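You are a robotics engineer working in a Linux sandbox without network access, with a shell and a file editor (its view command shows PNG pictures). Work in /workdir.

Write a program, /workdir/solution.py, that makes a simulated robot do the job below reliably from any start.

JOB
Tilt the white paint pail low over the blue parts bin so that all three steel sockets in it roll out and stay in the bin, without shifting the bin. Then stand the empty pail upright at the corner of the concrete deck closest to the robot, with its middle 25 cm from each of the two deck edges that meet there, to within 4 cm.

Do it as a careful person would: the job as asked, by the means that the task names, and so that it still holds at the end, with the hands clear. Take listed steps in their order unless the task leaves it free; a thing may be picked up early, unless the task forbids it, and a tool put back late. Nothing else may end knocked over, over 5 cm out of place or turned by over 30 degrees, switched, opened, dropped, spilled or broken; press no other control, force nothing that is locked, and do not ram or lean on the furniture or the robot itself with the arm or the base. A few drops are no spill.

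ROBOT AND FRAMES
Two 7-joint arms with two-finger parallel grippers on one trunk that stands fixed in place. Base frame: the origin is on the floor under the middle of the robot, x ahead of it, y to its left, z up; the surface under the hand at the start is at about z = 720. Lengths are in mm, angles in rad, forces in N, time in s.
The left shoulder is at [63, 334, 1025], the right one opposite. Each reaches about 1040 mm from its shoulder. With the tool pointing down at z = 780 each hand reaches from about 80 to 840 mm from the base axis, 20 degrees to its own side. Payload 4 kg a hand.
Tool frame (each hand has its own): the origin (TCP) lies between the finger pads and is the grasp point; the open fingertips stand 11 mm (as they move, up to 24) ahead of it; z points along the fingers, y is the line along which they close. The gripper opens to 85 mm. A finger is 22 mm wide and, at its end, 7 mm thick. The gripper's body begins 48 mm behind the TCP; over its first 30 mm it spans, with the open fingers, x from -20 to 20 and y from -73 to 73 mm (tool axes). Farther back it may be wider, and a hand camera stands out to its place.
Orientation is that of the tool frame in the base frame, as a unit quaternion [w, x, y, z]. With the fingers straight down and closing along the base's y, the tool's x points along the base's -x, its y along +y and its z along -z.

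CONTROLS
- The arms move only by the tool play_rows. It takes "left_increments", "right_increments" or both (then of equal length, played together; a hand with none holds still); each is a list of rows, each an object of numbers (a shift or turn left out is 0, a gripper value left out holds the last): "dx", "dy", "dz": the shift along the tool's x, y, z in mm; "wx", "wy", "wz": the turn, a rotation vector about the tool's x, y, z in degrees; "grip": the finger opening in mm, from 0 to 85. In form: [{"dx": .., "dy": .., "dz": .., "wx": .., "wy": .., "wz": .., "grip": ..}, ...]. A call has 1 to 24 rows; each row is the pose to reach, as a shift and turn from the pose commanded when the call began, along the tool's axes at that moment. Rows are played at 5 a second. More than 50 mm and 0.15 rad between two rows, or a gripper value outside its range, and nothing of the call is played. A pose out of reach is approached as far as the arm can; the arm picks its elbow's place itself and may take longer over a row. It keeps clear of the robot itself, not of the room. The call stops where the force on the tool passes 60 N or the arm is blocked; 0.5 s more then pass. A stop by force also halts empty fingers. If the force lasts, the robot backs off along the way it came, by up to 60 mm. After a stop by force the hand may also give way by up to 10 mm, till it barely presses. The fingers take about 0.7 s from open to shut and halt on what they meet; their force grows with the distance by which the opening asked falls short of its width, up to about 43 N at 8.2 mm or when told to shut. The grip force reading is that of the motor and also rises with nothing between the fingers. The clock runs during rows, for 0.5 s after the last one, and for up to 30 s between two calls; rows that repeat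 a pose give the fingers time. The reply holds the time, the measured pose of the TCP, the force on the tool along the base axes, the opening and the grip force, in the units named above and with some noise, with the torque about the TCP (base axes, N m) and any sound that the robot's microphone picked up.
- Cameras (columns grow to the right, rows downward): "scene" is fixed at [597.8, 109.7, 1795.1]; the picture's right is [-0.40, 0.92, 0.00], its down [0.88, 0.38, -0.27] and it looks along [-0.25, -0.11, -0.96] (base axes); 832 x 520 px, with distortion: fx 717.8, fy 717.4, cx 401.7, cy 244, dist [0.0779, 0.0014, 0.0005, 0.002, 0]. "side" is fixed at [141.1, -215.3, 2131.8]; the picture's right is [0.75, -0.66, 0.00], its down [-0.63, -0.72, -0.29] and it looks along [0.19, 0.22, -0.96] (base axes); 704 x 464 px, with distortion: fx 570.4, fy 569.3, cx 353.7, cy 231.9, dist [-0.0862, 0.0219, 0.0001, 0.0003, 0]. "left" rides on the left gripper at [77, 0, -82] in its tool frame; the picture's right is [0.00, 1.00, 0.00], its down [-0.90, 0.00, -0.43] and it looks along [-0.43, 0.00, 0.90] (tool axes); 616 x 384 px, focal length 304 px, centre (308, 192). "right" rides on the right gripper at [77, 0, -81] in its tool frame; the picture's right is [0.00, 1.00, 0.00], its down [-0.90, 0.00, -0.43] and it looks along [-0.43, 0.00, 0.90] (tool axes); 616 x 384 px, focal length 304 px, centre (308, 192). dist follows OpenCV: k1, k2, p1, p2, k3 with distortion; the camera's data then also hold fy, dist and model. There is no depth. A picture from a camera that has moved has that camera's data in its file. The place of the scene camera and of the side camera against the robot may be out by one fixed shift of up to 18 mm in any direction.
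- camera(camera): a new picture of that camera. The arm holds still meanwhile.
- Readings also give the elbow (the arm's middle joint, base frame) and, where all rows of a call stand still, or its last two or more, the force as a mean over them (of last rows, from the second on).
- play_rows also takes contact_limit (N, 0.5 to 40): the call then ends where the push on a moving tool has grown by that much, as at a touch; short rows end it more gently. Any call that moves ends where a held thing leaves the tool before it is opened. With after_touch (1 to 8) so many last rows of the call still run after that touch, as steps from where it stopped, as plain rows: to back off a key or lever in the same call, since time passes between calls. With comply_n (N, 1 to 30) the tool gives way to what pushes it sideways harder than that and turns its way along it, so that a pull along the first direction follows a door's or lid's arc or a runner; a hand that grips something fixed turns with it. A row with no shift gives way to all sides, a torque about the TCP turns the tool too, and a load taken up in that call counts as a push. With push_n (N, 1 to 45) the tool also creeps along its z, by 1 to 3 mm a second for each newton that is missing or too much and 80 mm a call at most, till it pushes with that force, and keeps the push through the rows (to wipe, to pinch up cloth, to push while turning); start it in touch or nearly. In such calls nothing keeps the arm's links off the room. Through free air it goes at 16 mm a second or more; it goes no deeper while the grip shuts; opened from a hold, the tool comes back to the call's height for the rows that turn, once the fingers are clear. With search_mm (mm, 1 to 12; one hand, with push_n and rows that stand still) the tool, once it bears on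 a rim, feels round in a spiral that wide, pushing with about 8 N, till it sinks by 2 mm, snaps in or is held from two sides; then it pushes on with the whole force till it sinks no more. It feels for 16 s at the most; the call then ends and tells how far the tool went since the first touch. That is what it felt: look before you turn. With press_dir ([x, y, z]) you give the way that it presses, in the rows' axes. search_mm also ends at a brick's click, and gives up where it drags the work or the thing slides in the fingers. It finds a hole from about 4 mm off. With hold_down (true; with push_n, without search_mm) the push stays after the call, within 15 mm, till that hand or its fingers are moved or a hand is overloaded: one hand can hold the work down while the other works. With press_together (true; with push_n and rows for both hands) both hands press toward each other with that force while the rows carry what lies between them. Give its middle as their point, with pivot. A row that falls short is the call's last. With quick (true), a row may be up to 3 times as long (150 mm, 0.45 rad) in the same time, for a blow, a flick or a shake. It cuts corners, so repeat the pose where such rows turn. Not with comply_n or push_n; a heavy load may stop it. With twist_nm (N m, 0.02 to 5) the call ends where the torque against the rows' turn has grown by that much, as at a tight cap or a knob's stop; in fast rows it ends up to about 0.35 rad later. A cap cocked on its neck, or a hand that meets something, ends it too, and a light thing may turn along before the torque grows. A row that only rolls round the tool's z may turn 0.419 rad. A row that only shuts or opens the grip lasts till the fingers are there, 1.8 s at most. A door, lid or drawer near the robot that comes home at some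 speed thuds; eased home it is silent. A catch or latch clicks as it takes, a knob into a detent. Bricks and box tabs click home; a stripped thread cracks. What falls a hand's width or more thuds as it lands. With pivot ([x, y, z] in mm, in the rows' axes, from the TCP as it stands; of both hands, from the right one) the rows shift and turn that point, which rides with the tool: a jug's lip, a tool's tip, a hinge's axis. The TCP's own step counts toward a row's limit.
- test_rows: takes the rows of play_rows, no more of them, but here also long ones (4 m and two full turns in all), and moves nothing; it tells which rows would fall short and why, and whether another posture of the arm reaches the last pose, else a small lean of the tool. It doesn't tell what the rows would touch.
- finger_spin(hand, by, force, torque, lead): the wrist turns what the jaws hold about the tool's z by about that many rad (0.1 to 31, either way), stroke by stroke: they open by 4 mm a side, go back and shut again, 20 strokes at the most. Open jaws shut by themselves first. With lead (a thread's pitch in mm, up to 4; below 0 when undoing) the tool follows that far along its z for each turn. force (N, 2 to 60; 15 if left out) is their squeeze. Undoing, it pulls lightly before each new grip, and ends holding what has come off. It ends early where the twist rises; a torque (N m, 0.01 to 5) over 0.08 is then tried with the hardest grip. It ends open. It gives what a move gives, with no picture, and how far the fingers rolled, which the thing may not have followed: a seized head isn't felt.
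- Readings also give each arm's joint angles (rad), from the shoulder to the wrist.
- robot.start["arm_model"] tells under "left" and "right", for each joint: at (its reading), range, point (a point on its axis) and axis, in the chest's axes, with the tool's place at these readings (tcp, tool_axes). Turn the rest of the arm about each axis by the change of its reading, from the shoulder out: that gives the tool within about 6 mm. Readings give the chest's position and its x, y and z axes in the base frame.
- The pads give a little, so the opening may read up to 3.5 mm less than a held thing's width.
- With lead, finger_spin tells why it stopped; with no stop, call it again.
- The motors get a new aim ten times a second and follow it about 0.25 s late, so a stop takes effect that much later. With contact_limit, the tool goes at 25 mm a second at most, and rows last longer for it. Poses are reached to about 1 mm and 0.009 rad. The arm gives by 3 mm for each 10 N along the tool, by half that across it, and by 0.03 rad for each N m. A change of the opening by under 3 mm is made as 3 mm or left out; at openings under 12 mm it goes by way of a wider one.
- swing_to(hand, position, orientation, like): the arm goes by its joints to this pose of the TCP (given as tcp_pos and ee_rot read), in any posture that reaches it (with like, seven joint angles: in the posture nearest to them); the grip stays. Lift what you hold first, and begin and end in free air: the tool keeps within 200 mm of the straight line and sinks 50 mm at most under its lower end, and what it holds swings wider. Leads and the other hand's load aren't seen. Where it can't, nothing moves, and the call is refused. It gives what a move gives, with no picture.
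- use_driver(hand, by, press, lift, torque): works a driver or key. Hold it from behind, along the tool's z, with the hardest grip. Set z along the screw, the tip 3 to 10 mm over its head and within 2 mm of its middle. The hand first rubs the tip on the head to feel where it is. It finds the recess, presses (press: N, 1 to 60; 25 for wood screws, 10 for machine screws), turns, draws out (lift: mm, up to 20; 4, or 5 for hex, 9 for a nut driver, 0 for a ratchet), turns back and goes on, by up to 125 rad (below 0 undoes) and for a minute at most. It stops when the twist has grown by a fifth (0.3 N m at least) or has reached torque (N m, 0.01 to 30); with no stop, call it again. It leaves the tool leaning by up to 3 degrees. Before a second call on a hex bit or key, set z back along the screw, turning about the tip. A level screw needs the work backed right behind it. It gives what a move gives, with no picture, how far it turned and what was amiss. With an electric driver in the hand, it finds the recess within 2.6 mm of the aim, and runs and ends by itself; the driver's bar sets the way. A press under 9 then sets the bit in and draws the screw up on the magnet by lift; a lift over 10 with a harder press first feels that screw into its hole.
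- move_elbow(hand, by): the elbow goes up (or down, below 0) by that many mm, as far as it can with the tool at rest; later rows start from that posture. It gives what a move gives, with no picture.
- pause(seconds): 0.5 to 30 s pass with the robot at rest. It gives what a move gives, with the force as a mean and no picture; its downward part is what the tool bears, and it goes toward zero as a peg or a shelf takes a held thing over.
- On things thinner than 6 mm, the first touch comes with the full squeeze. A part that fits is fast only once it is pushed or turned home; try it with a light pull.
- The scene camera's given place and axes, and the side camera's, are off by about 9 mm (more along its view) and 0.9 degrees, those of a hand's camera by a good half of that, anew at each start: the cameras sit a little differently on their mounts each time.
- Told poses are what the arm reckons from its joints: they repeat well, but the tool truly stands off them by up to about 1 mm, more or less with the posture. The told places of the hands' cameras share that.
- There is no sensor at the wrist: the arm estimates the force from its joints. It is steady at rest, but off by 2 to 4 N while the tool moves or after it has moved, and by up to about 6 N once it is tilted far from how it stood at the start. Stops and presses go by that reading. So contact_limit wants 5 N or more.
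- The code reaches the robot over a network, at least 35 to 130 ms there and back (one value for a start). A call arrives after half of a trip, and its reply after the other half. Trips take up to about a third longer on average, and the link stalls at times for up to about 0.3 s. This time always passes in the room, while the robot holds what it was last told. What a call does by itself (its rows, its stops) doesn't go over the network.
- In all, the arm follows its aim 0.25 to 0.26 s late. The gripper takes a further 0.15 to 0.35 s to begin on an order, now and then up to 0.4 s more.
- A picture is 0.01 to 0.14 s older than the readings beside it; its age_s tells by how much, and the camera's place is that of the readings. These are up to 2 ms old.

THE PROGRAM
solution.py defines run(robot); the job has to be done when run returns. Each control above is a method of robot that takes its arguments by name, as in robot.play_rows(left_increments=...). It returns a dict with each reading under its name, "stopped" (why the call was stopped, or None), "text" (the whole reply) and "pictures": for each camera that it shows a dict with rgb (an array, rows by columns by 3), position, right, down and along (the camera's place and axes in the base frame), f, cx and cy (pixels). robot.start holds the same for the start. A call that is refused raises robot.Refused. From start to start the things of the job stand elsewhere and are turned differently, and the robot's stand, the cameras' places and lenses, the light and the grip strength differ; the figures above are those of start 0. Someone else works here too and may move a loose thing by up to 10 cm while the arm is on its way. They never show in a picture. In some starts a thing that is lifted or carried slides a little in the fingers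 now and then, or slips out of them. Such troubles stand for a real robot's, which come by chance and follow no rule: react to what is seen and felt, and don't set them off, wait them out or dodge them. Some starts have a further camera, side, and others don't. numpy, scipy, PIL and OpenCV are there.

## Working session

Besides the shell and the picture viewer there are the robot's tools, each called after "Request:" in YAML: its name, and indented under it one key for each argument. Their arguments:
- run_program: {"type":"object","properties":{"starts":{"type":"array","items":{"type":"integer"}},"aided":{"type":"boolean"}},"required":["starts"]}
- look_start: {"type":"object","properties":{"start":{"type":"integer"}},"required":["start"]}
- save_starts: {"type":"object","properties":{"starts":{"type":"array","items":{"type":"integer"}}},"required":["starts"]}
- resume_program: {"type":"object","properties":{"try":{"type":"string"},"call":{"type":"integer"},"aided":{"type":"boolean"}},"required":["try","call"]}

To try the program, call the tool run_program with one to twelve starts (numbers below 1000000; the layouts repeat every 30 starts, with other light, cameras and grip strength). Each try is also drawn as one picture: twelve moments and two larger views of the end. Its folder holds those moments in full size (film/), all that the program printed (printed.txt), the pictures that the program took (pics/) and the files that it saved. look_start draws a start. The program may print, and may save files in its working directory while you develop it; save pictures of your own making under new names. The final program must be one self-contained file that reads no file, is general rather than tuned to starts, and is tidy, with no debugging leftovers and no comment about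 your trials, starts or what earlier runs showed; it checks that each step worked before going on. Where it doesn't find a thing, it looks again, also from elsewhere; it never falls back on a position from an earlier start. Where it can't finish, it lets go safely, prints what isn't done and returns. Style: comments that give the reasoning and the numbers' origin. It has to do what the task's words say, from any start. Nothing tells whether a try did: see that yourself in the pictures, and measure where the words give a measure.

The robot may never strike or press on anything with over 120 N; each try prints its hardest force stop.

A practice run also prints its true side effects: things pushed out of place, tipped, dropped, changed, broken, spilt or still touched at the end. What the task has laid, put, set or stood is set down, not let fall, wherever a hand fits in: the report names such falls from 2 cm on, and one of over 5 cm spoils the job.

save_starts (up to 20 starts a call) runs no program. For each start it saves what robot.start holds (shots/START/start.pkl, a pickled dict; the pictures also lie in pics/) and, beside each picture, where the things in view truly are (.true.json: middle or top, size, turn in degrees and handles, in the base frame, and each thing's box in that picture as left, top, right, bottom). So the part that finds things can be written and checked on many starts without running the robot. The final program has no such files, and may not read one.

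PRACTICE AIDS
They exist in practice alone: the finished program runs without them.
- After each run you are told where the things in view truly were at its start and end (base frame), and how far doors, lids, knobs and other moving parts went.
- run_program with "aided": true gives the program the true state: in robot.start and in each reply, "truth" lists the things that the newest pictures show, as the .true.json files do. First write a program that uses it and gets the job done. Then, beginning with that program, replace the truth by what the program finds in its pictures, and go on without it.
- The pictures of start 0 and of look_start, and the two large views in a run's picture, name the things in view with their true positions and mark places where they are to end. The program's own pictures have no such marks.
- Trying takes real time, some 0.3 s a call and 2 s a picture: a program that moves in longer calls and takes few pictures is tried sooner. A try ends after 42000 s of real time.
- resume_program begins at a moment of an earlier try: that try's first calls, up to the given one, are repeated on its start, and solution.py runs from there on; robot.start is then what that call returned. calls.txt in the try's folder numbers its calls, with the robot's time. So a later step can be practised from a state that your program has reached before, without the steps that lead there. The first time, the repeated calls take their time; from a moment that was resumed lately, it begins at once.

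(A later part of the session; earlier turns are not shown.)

```bash
cd /workdir; ls; ls src dev runs | head -120; wc -l src/*; cat mk.sh
```

```text
dev
mk.sh
pics
runs
shots
solution.py
src
start0
dev:
a.txt
b.txt
common.py
e1.py
e2.py
e3.py
e4.py
e5.py
geo.py
lib0.py
m.png
m2.png
m_left.png
m_right.png
m_scene.png
m_side.png
montage.py
plan0.py
runio.py
spy.py
sum.py
t_arm.py
t_b2.py
t_bail.py
t_c.py
t_geom.py
t_hold.py
t_plan.py
t_see.py

runs:
003_start0
004_start0
005_start17
005_start24
006_start1
006_start2
006_start3
006_start4
006_start5
006_start6
006_start7
006_start8
007_start0
007_start1
007_start10
007_start11
007_start2
007_start3
007_start4
007_start5
007_start6
007_start7
007_start8
007_start9
008_start0
008_start2
009_start0
010_start0
011_start0
011_start1
011_start29
011_start3
011_start4
011_start6

src:
1_base.py
2_see.py
3_arm.py
4_plan.py
5_job.py
  130 src/1_base.py
  225 src/2_see.py
  197 src/3_arm.py
  183 src/4_plan.py
  261 src/5_job.py
  996 total
#!/bin/sh
cd /workdir; cat src/[1-9]_*.py dev/spy.py > solution.py; python3 -m pyflakes solution.py 2>/dev/null; python3 -c "import ast;ast.parse(open('solution.py').read())"
```

```bash
cd /workdir; cat src/1_base.py src/2_see.py
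```

```text
"""Pour the sockets from the paint pail into the parts bin, then stand the pail at the deck's corner.

The pail is wider than the gripper, so it is pinched by its wall, on the side away from the bail.
It is carried upright just over the deck and only tilted beside the bin, about its lip. The work
goes in rounds: look at everything, plan one pick-and-place, do it while watching the pail in the
hand, let go. Whatever slips or is moved meanwhile is simply seen in the next round.

Lengths are in mm and angles in rad. Poses are 4 x 4 matrices, and most functions take stacks of
them. The pail's frame lies in the middle of its mouth, z out of the mouth, x toward the bail. The
bin's frame lies in the middle of its foot, x toward its high back wall.
"""
import itertools
from types import SimpleNamespace as Record

import cv2
import numpy as np
from scipy.spatial.transform import Rotation

X, Y, Z = np.eye(3)
DEG = np.pi / 180

# Given with the job.
DECK = 720.0
SOCKETS = 3
INSET = 250.0           # of the pail's middle from both deck edges

# Sizes of the things, as measured in pictures.
PAIL_H = 190.0
PAIL_R = 76.0           # of the wall at the mouth
PAIL_OUT = 81.0         # over the bead at the mouth
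DARK_R, DARK_DEPTH = 73.5, 138.0    # old paint makes the inside black below this circle
BAIL_SPAN, BAIL_REACH = 88.0, 109.0  # the bail is half an ellipse ...
BAIL_PIVOT, BAIL_REST = 14.0, 10 * DEG  # ... hinged this far under the mouth, resting a bit over level
BIN_HALF = np.array([117.5, 75.0])
BIN_H, BIN_FRONT_H = 125.0, 65.0


# ---------------------------------------------------------------------------------------- geometry

def vec(x, y, z):
    return np.stack(np.broadcast_arrays(x, y, z), -1).astype(float)


def heading(angle):
    return vec(np.cos(angle), np.sin(angle), 0)


def bearing(v):
    return np.arctan2(v[..., 1], v[..., 0])


def length(v):
    return np.linalg.norm(v, axis=-1)


def wrap(angle):
    return (angle + np.pi) % (2 * np.pi) - np.pi


def shift(by):
    by = np.asarray(by, float)
    pose = np.tile(np.eye(4), by.shape[:-1] + (1, 1))
    pose[..., :3, 3] = by
    return pose


def turn(axis, angle):
    cross = np.zeros((4, 4))
    cross[:3, :3] = np.cross(np.eye(3), axis)
    angle = np.asarray(angle, float)[..., None, None]
    return np.eye(4) + np.sin(angle) * cross + (1 - np.cos(angle)) * (cross @ cross)


def placed(position, rotation):
    pose = shift(position)
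    pose[..., :3, :3] = rotation.as_matrix()
    return pose


def place(pose):
    return pose[..., :3, 3]


def carried(pose, points):
    """The points (n x 3) of a frame, as seen from outside it."""
    return points @ np.swapaxes(pose[..., :3, :3], -1, -2) + pose[..., None, :3, 3]


def turn_between(a, b):
    """Rotation vector from pose a to pose b, in a's axes."""
    return Rotation.from_matrix(np.swapaxes(a[..., :3, :3], -1, -2) @ b[..., :3, :3]).as_rotvec()


def ring(radius, z, count):
    return radius * heading(np.arange(count) * 2 * np.pi / count) + z * Z


def grid(*axes):
    return np.array(list(itertools.product(*axes)), float)


def deck_pose(x, y, yaw=0.0):
    return shift(vec(x, y, DECK)) @ turn(Z, yaw)


def standing(x, y, yaw=0.0):
    """Pose of the pail upright on the deck."""
    return shift(PAIL_H * Z) @ deck_pose(x, y, yaw)


def bail_points(raised, count=13):
    along = np.linspace(-np.pi / 2, np.pi / 2, count)
    flat = vec(BAIL_REACH * np.cos(along), BAIL_SPAN * np.sin(along), 0)
    return carried(shift(-BAIL_PIVOT * Z) @ turn(Y, -np.asarray(raised)), flat)


def climb(score, start, steps, halvings=3):
    """Pattern search for the highest score; score takes a stack of parameter rows."""
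    best, steps = np.array(start, float), np.array(steps, float)
    moves = grid(*[(0, -1, 1) if step else (0,) for step in steps])
    for _ in range(60):
        scores = score(best + moves * steps)
        k = np.argmax(scores)
        best = best + moves[k] * steps
        if k == 0:
            if halvings == 0:
                break
            steps, halvings = steps / 2, halvings - 1
    return best, scores[k]


# ------------------------------------------------------------------------------------------ seeing

class View:
    """One picture with its camera. Colours are compared as ratios, since the exposure varies."""

    def __init__(self, picture):
        self.eye = np.array(picture["position"], float)
        self.axes = np.array([picture["right"], picture["down"], picture["along"]], float)
        self.focal = np.array([picture["f"], picture.get("fy", picture["f"])])
        self.centre = np.array([picture["cx"], picture["cy"]])
        self.dist = np.array(picture.get("dist", np.zeros(5)), float)
        self.rgb = cv2.GaussianBlur(np.asarray(picture["rgb"], np.float32), (0, 0), 0.8)
        red, green, blue = np.moveaxis(np.log(self.rgb + 8), -1, 0)    # 8: the grain in the dark
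        self.light = np.log(self.rgb.mean(-1) + 8)
        self.warmth = red - blue
        # The bin has far more blue than red, and unlike the pail's teal label also than green.
        self.blue = (blue - red > 0.3) & (blue - green > 0.2)

    def project(self, points):
        """Pixels of the points; NaN behind the camera."""
        local = (points - self.eye) @ self.axes.T
        depth = np.where(local[..., 2] > 1, local[..., 2], np.nan)
        x, y = local[..., 0] / depth, local[..., 1] / depth
        k1, k2, p1, p2, k3 = self.dist
        r2 = x * x + y * y
        gain = 1 + r2 * (k1 + r2 * (k2 + r2 * k3))
        return self.centre + self.focal * np.stack(
            [x * gain + 2 * p1 * x * y + p2 * (r2 + 2 * x * x),
             y * gain + 2 * p2 * x * y + p1 * (r2 + 2 * y * y)], -1)

    def on_level(self, pixels, z):
        """Where the pixels' rays meet the level z."""
        flat = ((np.reshape(pixels, (-1, 1, 2)) - self.centre) / self.focal).astype(float)
        flat = cv2.undistortPoints(flat, np.eye(3), self.dist)[:, 0]
        rays = np.c_[flat, np.ones(len(flat))] @ self.axes
        return self.eye + rays * ((z - self.eye[2]) / rays[:, 2:])

    def sample(self, image, points):
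        """The image's values at the points; NaN out of the picture."""
        return values_at(image, self.project(points))

    def covered(self, faces):
        """Mask of the pixels that these convex faces cover."""
        mask = np.zeros(self.light.shape, np.uint8)
        for corners in np.nan_to_num(self.project(np.asarray(faces))).clip(-9999, 9999):
            cv2.fillConvexPoly(mask, cv2.convexHull(np.round(corners * 16).astype(np.int32)), 1, shift=4)
        return mask

    def pixel_size(self, point):
        return float((point - self.eye) @ self.axes[2] / self.focal[0])


def values_at(image, pixels):
    rows = np.nan_to_num(pixels, nan=-9).clip(-9, 9999).astype(np.float32).reshape(-1, pixels.shape[-2], 2)
    values = cv2.remap(image.astype(np.float32), rows, None, cv2.INTER_LINEAR, borderValue=np.nan)
    return values.reshape(pixels.shape[:-1])


def disc(radius):
    return cv2.getStructuringElement(cv2.MORPH_ELLIPSE, (2 * int(round(radius)) + 1,) * 2)


def blobs(mask):
    """The pixels (column, row) of each connected patch, largest first."""
    count, labels = cv2.connectedComponents(mask.astype(np.uint8))
    return sorted((np.argwhere(labels == k)[:, ::-1] for k in range(1, count)), key=len, reverse=True)


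def pail_match(view, poses, blur=1.5, count=72):
    """How well the black inside of a pail in each pose fits the picture, from 0 to 1.

    A white pail shows poorly on concrete, but its black patch is plain in any light. The patch is
    bounded by the paint's upper edge where that is seen through the mouth, and elsewhere by the
    mouth's near edge. Brightness is compared blur pixels to both sides of this outline.
    """
    eye = carried(np.linalg.inv(poses), view.eye[None])
    edges = (DARK_R, -DARK_DEPTH), (PAIL_R, 0.0)
    total, weight = 0.0, 0.0
    for (radius, z), (other_radius, other_z) in (edges, edges[::-1]):
        points = ring(radius, z, count)
        crossing = eye + (points - eye) * (other_z - eye[..., 2:]) / (z - eye[..., 2:])
        bounds = (length(crossing[..., :2]) < other_radius) & (eye[..., 2] > 0)
        reach = length(points - eye)
        step = ring(1, 0, count) * (blur * reach / view.focal[0])[..., None]
        outer, inner = (view.sample(view.light, carried(poses, points + way * step)) for way in (1, -1))
        share = bounds / reach      # near parts of the outline are longer in the picture
        total = total + (share * np.nan_to_num(np.tanh((outer - inner) / 0.6))).sum(-1)
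        weight = weight + share.sum(-1)
    # A sliver of outline proves little, so count at least 60 % of a full circle.
    return total / np.maximum(weight, 0.6 * count / length(eye[..., 0, :] + DARK_DEPTH * Z))


def find_standing_pail(view, low, high):
    """(x, y) of the upright pail between these bounds, or None."""
    spots = grid(np.arange(low[0], high[0], 9), np.arange(low[1], high[1], 9))
    coarse = 7 / view.pixel_size(view.on_level(view.centre, DECK)[0])
    rough = pail_match(view, standing(*spots.T), coarse, 24)
    fits = [climb(lambda p: pail_match(view, standing(*p.T), 2.5), spots[k], (3, 3))
            for k in np.argsort(-rough)[:8]]
    spot, match = max(fits, key=lambda fit: fit[1])
    return spot if match > 0.6 else None    # the pail gives about 0.9, other dark things under 0.5


def bail_match(view, spot, tries):
    """For each (direction, angle over level), the share of such a bail that shows as a thin bright line."""
    shade = np.log(view.rgb[..., 2] + 8)    # on concrete, blue is the last colour to be overexposed
    best = np.zeros(len(tries))
    for x, y in spot + grid((-2, 2), (-2, 2)):
        # Near the lugs the wire merges with the bead, so its ends are left out.
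        wire = view.project(carried(standing(x, y, tries[:, 0]), bail_points(tries[:, 1], 49)[:, 6:-6]))
        across = np.gradient(wire, axis=1)[..., ::-1] * (1, -1)
        across *= 6 / view.pixel_size(vec(x, y, DECK + PAIL_H)) / length(across)[..., None]     # the wire is 6 thick
        left, middle, right = (values_at(shade, wire + way * across) for way in (-1, 0, 1))
        ridge = np.nan_to_num(middle - np.maximum(left, right)).clip(0, 0.08) / 0.08
        radius = length(view.on_level(wire, DECK + PAIL_H)[:, :2] - spot).reshape(ridge.shape)
        best = np.maximum(best, (ridge * (np.abs(radius - PAIL_R) > 9)).mean(-1))
    return best


def find_bail(views, spot, expected):
    """Direction of the bail and its angle over level, from all the views in which the pail shows.

    One view is not enough, as the white wire can vanish against bright concrete. A bail at rest,
    and one that points as expected, are taken to be likelier.
    """
    tries = grid(np.arange(0, 360, 4) * DEG, np.r_[BAIL_REST, np.arange(25, 91, 4) * DEG])
    spots = [find_standing_pail(view, spot - 45, spot + 45) for view in views]      # each camera is a bit off
    match = np.mean([bail_match(view, own, tries) for view, own in zip(views, spots) if own is not None], 0)
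    match += 0.1 * (tries[:, 1] == BAIL_REST)
    if expected is not None:
        match += 0.1 * (np.abs(wrap(tries[:, 0] - expected)) < 20 * DEG)
    return tries[np.argmax(match)]


def steel_in_pail(view, spot):
    """Area of what is steel-grey and stands out sharply on the pail's dark brown floor."""
    cells = vec(*np.indices((141, 141)) - 70, 20 - PAIL_H)
    floor = length(cells[..., :2]) < 64
    warmth, light = (view.sample(image, carried(standing(*spot), cells)) for image in (view.warmth, view.light))
    light[~floor] = light[floor].max()
    # The floor's sheen is grey too, but broad and soft.
    steel = floor & (cv2.morphologyEx(light, cv2.MORPH_TOPHAT, disc(8)) > 0.35) & (warmth < np.median(warmth[floor]) - 0.1)
    return steel.sum()


def steel_in_bin(view, bin_frame):
    """Areas of the patches on the bin's floor that are not its blue."""
    cells = vec(*np.indices((211, 131)) - np.array([105, 65])[:, None, None], 15)
    warmth = view.sample(view.warmth, carried(bin_frame, cells))
    return [len(blob) for blob in blobs(warmth > np.nanmedian(warmth) * 0.6) if len(blob) > 100]


def find_corner(view):
    """A frame in a corner of the deck, x and y along its edges, from a hand over the deck; or None.

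    The concrete is warmer and lighter than the floor and the robot. Its stains are the warmer the
    darker they are, so a mix of both is even all over it. On a map of that, the quarter plane that
    holds the most deck and the least else is sought for each direction of its edges.
    """
    tone = view.warmth + view.light / 4
    rows, columns = np.indices(tone.shape)
    down, aside = rows - view.centre[1], np.abs(columns - view.centre[0])
    tone[(aside > 85) & (down > 25) & (down > aside - 150)] = np.nan    # the open fingers
    is_deck = np.tanh((tone - np.nanpercentile(tone, 75) + 0.11) / 0.04)    # the floor is 0.2 under the deck
    cell = 4
    cells = vec(*(np.indices((300, 300)) - 150) * cell, 0)
    fits = []
    for yaw in np.arange(0, 360, 2) * DEG:
        frame = deck_pose(*view.eye[:2], yaw)
        chart = np.nan_to_num(view.sample(is_deck, carried(frame, cells)))
        held = chart[::-1, ::-1].cumsum(0).cumsum(1)[::-1, ::-1]
        tip = np.unravel_index(np.argmax(held), held.shape)
        fits.append((held[tip], *place(frame @ shift(cells[tip]))[:2], yaw))

    def edge_lengths(tries, gap=5):
        """For each of the two edges, along how many mm the tone changes across it."""
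        along = np.arange(0, 600, cell)
        inner, outer = (view.sample(is_deck, carried(deck_pose(*tries.T), np.r_[vec(along, side, 0), vec(side, along, 0)]))
                        for side in (gap, -gap))
        return np.nan_to_num(inner - outer).reshape(len(tries), 2, -1).sum(-1) * cell / 2

    best, _ = climb(lambda tries: edge_lengths(tries).sum(-1), max(fits)[1:], (4, 4, DEG))
    return deck_pose(*best) if edge_lengths(best[None], 8).min() > 120 else None


def bare_deck(view, spot):
    """Mask of what has the concrete's colour, but for the pail at this spot."""
    pail = view.covered(carried(standing(*spot), np.r_[ring(140, 0, 16), ring(110, -PAIL_H, 16)])[None])
    bare = (view.warmth > np.percentile(view.warmth, 75) - 0.15) & (pail == 0)
    return cv2.erode(bare.astype(np.uint8), disc(2))


def bin_faces(pose):
    """The bin's three high walls, its low front and its floor."""
    corners = vec(*(np.array([[-1, -1], [1, -1], [1, 1], [-1, 1]]) * BIN_HALF).T, 0)
    faces = [[a, b, b + top * Z, a + top * Z] for a, b, top in
             zip(corners, np.roll(corners, -1, 0), (BIN_H, BIN_H, BIN_H, BIN_FRONT_H))]
    return carried(pose, np.array(faces + [corners]))


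def find_bin(view):
    """The pose in which the bin's outline best covers a blue patch, or None."""
    fits = []
    for pixels in blobs(cv2.morphologyEx(view.blue.astype(np.uint8), cv2.MORPH_OPEN, disc(1)))[:3]:
        middle = view.on_level(pixels.mean(0), DECK + BIN_H / 2)[0]
        if len(pixels) * view.pixel_size(middle) ** 2 < BIN_HALF.prod():    # a quarter of its foot
            continue
        patch = np.zeros(view.light.shape, np.float32)
        patch[pixels[:, 1], pixels[:, 0]] = 1
        patch = cv2.GaussianBlur(patch, (0, 0), 2)

        def overlap(rows):
            masks = (view.covered(bin_faces(deck_pose(*row))) for row in rows)
            sums = np.array([(cv2.mean(patch, mask)[0], cv2.countNonZero(mask)) for mask in masks])
            both = sums.prod(-1)
            return both / (sums[:, 1] + len(pixels) - both)

        yaws = grid(middle[:1], middle[1:2], np.arange(0, 180, 15) * DEG)
        first = yaws[np.argmax(overlap(yaws))]
        # Only the notch over the low front tells the two ends apart, so both are tried.
        fits += [climb(overlap, first + (0, 0, flip), (8, 8, 4 * DEG)) for flip in (0, np.pi)]
    best, match = max(fits, key=lambda fit: fit[1], default=(None, 0))
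    return deck_pose(*best) if match > 0.6 else None
```

```bash
cd /workdir; cat src/3_arm.py src/4_plan.py
```

```text
# ------------------------------------------------------------------------------------------ moving

HANDS = ("left", "right")
DOWN = turn(Y, np.pi)   # fingers down; turned about z by an angle, the camera is opposite that heading
OPENING = 50.0          # leaves 20 to each side of the pail's bead
HOVER = 85.0            # over the grip: the fingertips are 30 over the mouth, the camera sees all of it
SAFE_Z = 1085.0         # a swing may sink by 50, and the fingertips still pass over an upright bail
WRIST = 310.0           # behind the TCP
ARM_REACH = 690.0       # from shoulder to wrist, with the elbow well bent
CAMERA = shift([77, 0, -82]) @ turn(Y, -np.arctan2(0.43, 0.90))     # z is where it looks


class Trouble(Exception):
    """A step did not go as planned."""


class Arm:
    """Kinematics of one arm, for stacks of postures."""

    def __init__(self, start, hand):
        model = start["arm_model"][hand]
        chest = placed(start["chest position"], Rotation.from_matrix(np.transpose(start["chest axes"])))
        self.at = np.array(model["at"])
        self.limits = np.array(model["range"]).T
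        self.points = carried(chest, np.array(model["point"]))
        self.axes = np.array(model["axis"]) @ chest[:3, :3].T
        self.axes /= length(self.axes)[:, None]
        self.tool = chest @ placed(model["tcp"], Rotation.from_matrix(np.transpose(model["tool_axes"])))
        self.shoulder = self.points[1]

    def forward(self, postures):
        """The tool's poses, and each joint's point and axis."""
        chain, points, axes = shift(np.zeros((len(postures), 3))), [], []
        for point, axis, angle in zip(self.points, self.axes, (postures - self.at).T):
            points.append(chain[:, :3, :3] @ point + place(chain))
            axes.append(chain[:, :3, :3] @ axis)
            joint = turn(axis, angle)
            joint[:, :3, 3] = point - joint[:, :3, :3] @ point
            chain = chain @ joint
        return chain @ self.tool, np.stack(points, 1), np.stack(axes, 1)

    def follow(self, postures, goals, rounds=3, limited=True):
        """The nearest postures for these tool poses (damped least squares), and by how much they miss."""
        lever = 300     # about the hand's length: weighs turns against shifts
        middle, half = self.limits.mean(0), np.ptp(self.limits, axis=0) / 2
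        for k in range(rounds + 1):
            tool, points, axes = self.forward(postures)
            twist = (tool[:, :3, :3] @ turn_between(tool, goals)[..., None])[..., 0]
            error = np.c_[(place(goals) - place(tool)) / lever, twist]
            if k == rounds:
                return postures, length(error) * lever
            effect = np.concatenate([np.cross(axes, place(tool)[:, None] - points) / lever, axes], -1)
            jacobian = np.swapaxes(effect, 1, 2)
            inverse = effect @ np.linalg.inv(jacobian @ effect + 1e-3 * np.eye(6))
            # The spare freedom keeps the elbow up and the joints off their limits.
            out = (postures - middle) / half
            ease = -0.03 * (out * [0, 0, 2, 0, 0, 0, 0] + 4 * limited * out ** 7)[..., None]
            step = (inverse @ (error[..., None] - jacobian @ ease) + ease)[..., 0]
            postures = postures + step / np.maximum(1, np.abs(step).max(1, keepdims=True) / 0.4)
            postures = postures.clip(*self.limits) if limited else wrap(postures)

    def reach(self, goals):
        """Like follow, but from a plain elbow-up posture that points toward each goal."""
        plain = np.array([[0, 0.4, 0, 1.6, 0, 1.1, 0]])
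        ahead = bearing(place(self.forward(plain)[0]) - self.shoulder)
        postures = plain.repeat(len(goals), 0)
        postures[:, 0] = wrap(bearing(place(goals) - self.shoulder) - ahead) * self.axes[0, 2]
        postures[:, 6] = turn_between(self.forward(postures)[0], goals) @ self.tool[:3, :3].T @ self.axes[6]
        return self.follow(self.follow(postures, goals, 12, limited=False)[0].clip(*self.limits), goals)

    def slack(self, postures):
        """How far the joints are from their limits; an elbow within 0.4 of straight counts as there."""
        room = np.minimum(postures - self.limits[0], self.limits[1] - postures)
        return np.minimum(room.min(-1), postures[:, 3] - 0.4)

    def above(self, poses):
        """Where swings to and from these poses end: at a safe height, drawn in to be within reach."""
        wrist = place(poses @ shift(-WRIST * Z))
        rise = np.maximum(SAFE_Z - np.minimum(poses[..., 2, 3], wrist[..., 2]), 0)
        out = (wrist - self.shoulder) * (1, 1, 0)
        farthest = np.sqrt(ARM_REACH ** 2 - (wrist[..., 2] + rise - self.shoulder[2]) ** 2)
        return shift(out * np.minimum(farthest / length(out) - 1, 0)[..., None] + rise[..., None] * Z) @ poses


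def steps_between(a, b, step, swivel):
    """Poses on the straight way from a to b, at most step mm and swivel rad apart."""
    twist = turn_between(a, b)
    count = int(max(length(place(b) - place(a)) / step, length(twist) / swivel)) + 1
    share = np.arange(1, count + 1)[:, None] / count
    return list(placed(place(a) + share * (place(b) - place(a)),
                       Rotation.from_matrix(a[:3, :3]) * Rotation.from_rotvec(share * twist)))


class Hands:
    """The robot's controls in terms of poses. A move that fails raises Trouble."""

    def __init__(self, robot):
        self.robot = robot
        self.readings = robot.start
        self.arms = {hand: Arm(robot.start, hand) for hand in HANDS}
        self.fixed_cameras = [name for name in robot.start["pictures"] if name not in HANDS]

    def view(self, camera):
        return View(self.robot.camera(camera=camera)["pictures"][camera])

    def pose(self, hand):
        return placed(self.readings[f"{hand}_tcp_pos"],
                      Rotation.from_quat(np.roll(self.readings[f"{hand}_ee_rot"], -1)))

    def width(self, hand):
        return self.readings[f"{hand}_gripper_width"]

    def rows(self, hand, poses):
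        # Counted from the measured pose, so that each call makes up for the sag left by the last.
        here, poses = self.pose(hand), np.array(poses)
        numbers = np.c_[place(np.linalg.inv(here) @ poses), turn_between(here, poses) / DEG]
        return [dict(zip(("dx", "dy", "dz", "wx", "wy", "wz"), row)) for row in numbers.tolist()]

    def check(self, hand, goal):
        if self.readings["stopped"]:
            raise Trouble(self.readings["stopped"])
        here = self.pose(hand)
        if length(place(here) - place(goal)) > 10 or length(turn_between(here, goal)) > 4 * DEG:
            raise Trouble(f"the {hand} hand fell short of its aim")

    def play(self, hand, poses, **options):
        for k in range(0, len(poses), 24):
            batch = poses[k:k + 24]
            self.readings = self.robot.play_rows(**{f"{hand}_increments": self.rows(hand, batch)}, **options)
            self.check(hand, batch[-1])

    def line(self, hand, goal, step=40, **options):
        self.play(hand, steps_between(self.pose(hand), goal, step, 6 * DEG), **options)

    def feel_toward(self, hand, goal, force, step=8):
        """Go toward the goal till the tool meets this force."""
        rows = self.rows(hand, steps_between(self.pose(hand), goal, step, DEG))
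        self.readings = self.robot.play_rows(**{f"{hand}_increments": rows[:24]}, contact_limit=force)

    def can_follow(self, hand, poses):
        rows = self.rows(hand, poses)
        return "fall short" not in self.robot.test_rows(**{f"{hand}_increments": rows})["text"]

    def grip(self, hand, opening):
        if abs(self.width(hand) - opening) > 3:
            self.readings = self.robot.play_rows(**{f"{hand}_increments": [{"grip": opening}] * 3})

    def let_go(self, hand):
        """Open, and draw the fingers back along themselves, out of the pail's mouth."""
        if self.width(hand) < OPENING + 5 and self.pose(hand)[2, 3] < SAFE_Z - 10:
            self.grip(hand, OPENING)
            if self.pose(hand)[2, 2] < -0.7:
                self.line(hand, self.pose(hand) @ shift(-HOVER * Z), 20)
        self.grip(hand, 85)

    def travel(self, hand, goal, posture):
        """Take the empty hand to the goal, over everything on the deck."""
        arm, here = self.arms[hand], self.pose(hand)
        if here[2, 3] < SAFE_Z - 10:
            self.line(hand, arm.above(here))
        over = arm.above(goal)
        self.readings = self.robot.swing_to(
            hand=hand, position=place(over).tolist(), like=posture.tolist(),
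            orientation=np.roll(Rotation.from_matrix(over[:3, :3]).as_quat(), 1).tolist())
        self.check(hand, over)
        if not np.allclose(over, goal):
            self.line(hand, goal)

    def park(self, hand):
        """Out of the other arm's way, at the hand's own side, with its camera looking in over the deck."""
        arm = self.arms[hand]
        outward = np.sign(arm.shoulder[1])
        goal = shift([270, 680 * outward, 1180]) @ turn(Z, -75 * DEG * outward) @ turn(Y, -10 * DEG) @ DOWN
        if length(place(self.pose(hand)) - place(goal)) > 20:
            self.travel(hand, goal, arm.reach(goal[None])[0][0])

    def take_over(self, hand):
        self.park(HANDS[1 - HANDS.index(hand)])

    def look_down(self, spot, height, attempt=0):
        """A picture from right over the spot; each further attempt takes it another way round."""
        # Tipped by 6 degrees, so that the spot lies above the fingers in the picture.
        turns = turn(Z, np.arange(0, 360, 20) * DEG) @ turn(Y, -6 * DEG) @ DOWN
        goals = shift([*spot, height]) @ turns @ np.linalg.inv(CAMERA)
        choices = []
        for hand, arm in self.arms.items():
            goals_in_reach = arm.above(goals)
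            postures, miss = arm.reach(goals_in_reach)
            ease = (np.minimum(arm.slack(postures), 0.5) - miss - length(place(goals_in_reach - goals)) / 50
                    - length(place(goals) - arm.shoulder) / 1000 - length(place(goals - self.pose(hand))) / 5000)
            choices += zip(ease, [hand] * len(goals), goals_in_reach, postures)
        _, hand, goal, posture = sorted(choices, key=lambda choice: -choice[0])[3 * attempt]
        self.take_over(hand)
        self.travel(hand, goal, posture)
        return self.view(hand)


# ---------------------------------------------------------------------------------------- planning

GRIP_DEPTH = 28.0       # of the TCP under the mouth: the pads then lie wholly on the wall
CARRY = 30.0            # of the pail's foot over the deck: if it slips out, it stays standing
BERTH = PAIL_OUT + 22   # from the pail's middle to the bin or a deck edge
LIP_HEIGHT = 150.0      # over the deck while pouring, 25 over the bin's walls
START_OF_POUR = 96 * DEG    # steel starts to slide on the tapered wall from 100 degrees on ...
FULL_TILT = 120 * DEG       # ... and is out by 110

# Balls (x, y, z, radius) that cover the fingers, the hand up to the wrist and the camera.
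HAND = np.array([[0, -28, 0, 13], [0, 28, 0, 13], [0, -32, -30, 16], [0, 32, -30, 16], [0, -38, -62, 24],
                 [0, 38, -62, 24], [0, 0, -120, 45], [0, 0, -180, 48], [0, 0, -240, 48], [0, 0, -WRIST, 55],
                 [77, 0, -95, 35], [55, 0, -175, 48]], float)
# The wall narrows by 8 toward the foot.
PAIL = np.concatenate([ring(PAIL_OUT - 8 * down, -PAIL_H * down, 20) for down in np.linspace(0, 1, 7)])


def from_bin(bin_frame, points):
    """Distance of the points from the bin's outline on the deck (below 0 inside), and height over its walls."""
    local = carried(np.linalg.inv(bin_frame), points)
    beyond = np.abs(local[..., :2]) - BIN_HALF
    return length(beyond.clip(0)) + beyond.max(-1).clip(None, 0), local[..., 2] - BIN_H


def from_bin_walls(bin_frame, points):
    aside, over = from_bin(bin_frame, points)
    return np.hypot(aside, over.clip(0))


def from_stand(points):
    """Distance from the deck and from the robot's stand: its plate, pole and the arms' feet."""
    x, y, z = np.moveaxis(points, -1, 0)
    return np.minimum.reduce([z - np.where(x < 190, DECK + 20, DECK), np.hypot(x + 60, y) - 30,
                              np.hypot(x - 60, np.abs(y) - 330) - 60 + (z - 1090).clip(0)])


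def grasp(azimuth, side):
    """The tool in the pail's frame: along its axis and astride its wall, the camera to either side."""
    return turn(Z, azimuth) @ shift([PAIL_R, 0, -GRIP_DEPTH]) @ turn(Z, side * np.pi / 2) @ DOWN


def free_grasps(scene):
    """(azimuth, side) of the grasps that keep clear of the bail and its lugs."""
    choices = grid(np.pi + np.arange(-54, 55, 18) * DEG, (-1, 1))
    balls = carried(grasp(*choices.T), HAND[:, :3])
    gaps = length(balls[:, :, None] - bail_points(scene.bail_raised, 41)).min(-1) - HAND[:, 3]
    return choices[gaps.min(-1) > min(10, gaps.min(-1).max() - 3)]


def route(scene, end):
    """Spots on the least bowed way over the deck from the pail to the end, clear of the bin; or None."""
    share = np.linspace(0, 1, 41)[:, None]
    start, way = scene.spot, end - scene.spot
    aside = heading(bearing(way) + np.pi / 2)[:2]
    for bow in sorted(range(-280, 281, 20), key=abs):
        spots = start + share * way + np.sin(share * np.pi) * bow * aside
        points = vec(*spots.T, DECK)
        room = np.minimum(from_bin(scene.bin, points)[0], carried(np.linalg.inv(scene.corner), points)[:, :2].min(-1))
        # A pail that stands too close may leave, but not come closer.
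        if room[-1] >= BERTH and room.min() >= min(BERTH, room[0] - 1):
            return spots[::5]
    return None


def carry_poses(spots, yaw, swivel):
    """The lifted pail along the spots, turning evenly by swivel."""
    return shift(CARRY * Z) @ standing(*spots.T, yaw + np.linspace(0, swivel, len(spots)))


def pour_poses(pour, tilts):
    """The pail at these tilts, from upright over its stage to pouring into the bin.

    From a stage right behind the bin the lip moves in at once, while the body swings up and away;
    it stays high till the body is over the wall. From any other the foot first rises over the walls.
    """
    begin, foot = (0, CARRY) if pour.direct else (55 * DEG, np.interp(tilts, (0, 55 * DEG), (CARRY, LIP_HEIGHT)))
    first = pour.stage + PAIL_R * heading(pour.direction)[:2]
    spots = first + np.interp(tilts, (begin, 86 * DEG), (0, 1))[:, None] * (pour.lip - first)
    heights = np.maximum(foot + PAIL_H * np.cos(tilts), LIP_HEIGHT + np.interp(tilts, (70 * DEG, START_OF_POUR), (38, 0)))
    return (shift(heights[:, None] * Z) @ deck_pose(*spots.T, pour.direction) @ turn(Y, tilts)
            @ shift(-PAIL_R * X) @ turn(Z, -pour.lip_azimuth))


def rate(arm, scene, paths, grasps):
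    """How well the arm can take the pail along each path (-inf: not at all), and its first posture."""
    first = standing(*scene.spot, scene.yaw) @ grasps
    hover = first @ shift(-HOVER * Z)
    start, miss = arm.reach(arm.above(hover))
    tools = np.concatenate([hover[:, None], first[:, None], paths @ grasps[:, None]], 1)
    slack, room = arm.slack(start), np.full(len(paths), np.inf)
    alive = np.flatnonzero(miss < 3)
    postures = start[alive]
    for k in range(tools.shape[1]):
        if not len(alive):
            break
        before, tool = postures, tools[alive, k]
        postures, miss = arm.follow(before, tool)
        slack[alive] = np.minimum(slack[alive], arm.slack(postures))
        balls, joints = carried(tool, HAND[:, :3]), arm.forward(postures)[1]
        links = (joints[:, [1, 3, 3]] + joints[:, [3, 3, 5]]) / 2   # upper arm, elbow and forearm, 50 thick
        pail_middle = carried(tool @ np.linalg.inv(grasps[alive]), -PAIL_H / 2 * Z[None])
        room[alive] = np.minimum.reduce([
            room[alive], (from_bin_walls(scene.bin, balls) - HAND[:, 3]).min(-1),
            (from_stand(balls) - HAND[:, 3]).min(-1) - 15, from_bin_walls(scene.bin, links).min(-1) - 80,
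            length(links - pail_middle).min(-1) - 190])
        # Where the joints have to leap, the wrist is near straight and the way is unsure.
        keep = (miss < 3) & (slack[alive] > 0.08) & (room[alive] > 15) & (np.abs(postures - before).max(-1) < 0.9)
        alive, postures = alive[keep], postures[keep]
    ratings = np.full(len(paths), -np.inf)
    ratings[alive] = 2 * np.minimum(slack[alive], 0.4) + np.minimum(room[alive], 45) / 60
    return ratings, start


def best_plans(arms, scene, options, count=6):
    """The best of the options (each with path, grasp and merit) for either hand, best first."""
    if not options:
        return []
    paths, grasps = np.array([option.path for option in options]), np.array([option.grasp for option in options])
    plans = []
    for hand, arm in arms.items():
        plans += [Record(**vars(option), hand=hand, posture=posture, rating=rating + option.merit)
                  for option, rating, posture in zip(options, *rate(arm, scene, paths, grasps)) if rating > -np.inf]
    return sorted(plans, key=lambda plan: -plan.rating)[:count]


def pour_options(scene, full_tilt, offsets):
    """Ways to carry the pail to a stage and pour from there; offsets lead round the bin from behind the lip."""
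    tilts = np.r_[np.arange(12, 100, 12) * DEG, np.linspace(START_OF_POUR, full_tilt, 3)[1:]]
    body = np.r_[PAIL, bail_points(scene.bail_raised)]
    grips = free_grasps(scene)
    for across, offset in grid(np.arange(-180, 180, 15) * DEG, offsets):    # across 0: toward the back wall
        direction = bearing(scene.bin[:3, 0]) + across
        away = place(scene.bin) - np.arange(400)[:, None] * heading(direction + offset)
        stage = away[np.argmax(from_bin(scene.bin, away)[0] > BERTH + 1), :2]
        # The sockets fly on by about 50, so the lip stays short of the middle, but well inside the walls.
        lip = place(scene.bin @ shift(-heading(across) * (65, 38, 0)))[:2]
        spots = route(scene, stage)
        if spots is None:
            continue
        for (azimuth, side), skew in itertools.product(grips[::1 if offset == 0 else 3], np.arange(-40, 41, 20) * DEG):
            # The lip lies about opposite the fingers, so that the hand is high over the bin.
            pour = Record(stage=stage, lip=lip, direction=direction, direct=offset == 0,
                          lip_azimuth=wrap(azimuth + np.pi + skew))
            tilting = pour_poses(pour, tilts)
            gap = from_bin_walls(scene.bin, carried(tilting, body)).min()
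            short_way = wrap(direction - pour.lip_azimuth - scene.yaw)
            for swivel in (short_way, short_way - np.sign(short_way) * 2 * np.pi):
                if gap > 14 and abs(swivel) < 250 * DEG:
                    # Best toward the high back wall, with the bail out of the sockets' way, by a short way.
                    merit = (0.25 * np.cos(across) + 0.3 * min(abs(pour.lip_azimuth), 0.9) + min(gap, 24) / 40
                             - 0.2 * abs(skew) - 0.06 * abs(swivel) - length(np.diff(spots, axis=0)).sum() / 2500
                             - (not pour.direct) * (0.3 + 0.1 * abs(offset)))
                    carry = carry_poses(spots, scene.yaw, swivel)
                    yield Record(carry=carry, path=np.r_[carry, tilting], grasp=grasp(azimuth, side), merit=merit, pour=pour)


def plan_pours(arms, scene, full_tilt):
    """Pours from right behind the bin keep the pail lowest; others are only weighed if those are awkward."""
    plans = []
    for offsets in ([0], np.array([-135, -90, -45, 45, 90, 135, 180]) * DEG):
        plans += best_plans(arms, scene, list(pour_options(scene, full_tilt, offsets)))
        if plans and plans[0].rating > 1.3:
            break
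    return sorted(plans, key=lambda plan: -plan.rating)


def plan_moves(arms, scene, goal):
    """Ways to carry the pail to the goal, or else a part of the way, for the other hand to go on."""
    options = []
    for share in (1, 0.8, 0.6, 0.4, 0.2):
        for aside in (0, -150, 150) if share < 1 else (0,):
            way = goal - scene.spot
            end = scene.spot + share * way + aside * heading(bearing(way) + np.pi / 2)[:2]
            spots = route(scene, end)
            if spots is None or length(goal - end) > 0.9 * length(way):
                continue
            for (azimuth, side), swivel in itertools.product(free_grasps(scene), np.arange(-90, 91, 45) * DEG):
                merit = 3 * (share == 1) - length(goal - end) / 300 - 0.2 * abs(swivel) - 0.1 * abs(azimuth - np.pi)
                carry = carry_poses(spots, scene.yaw, swivel)
                options.append(Record(carry=carry, path=carry, grasp=grasp(azimuth, side), merit=merit))
    return best_plans(arms, scene, options)
```

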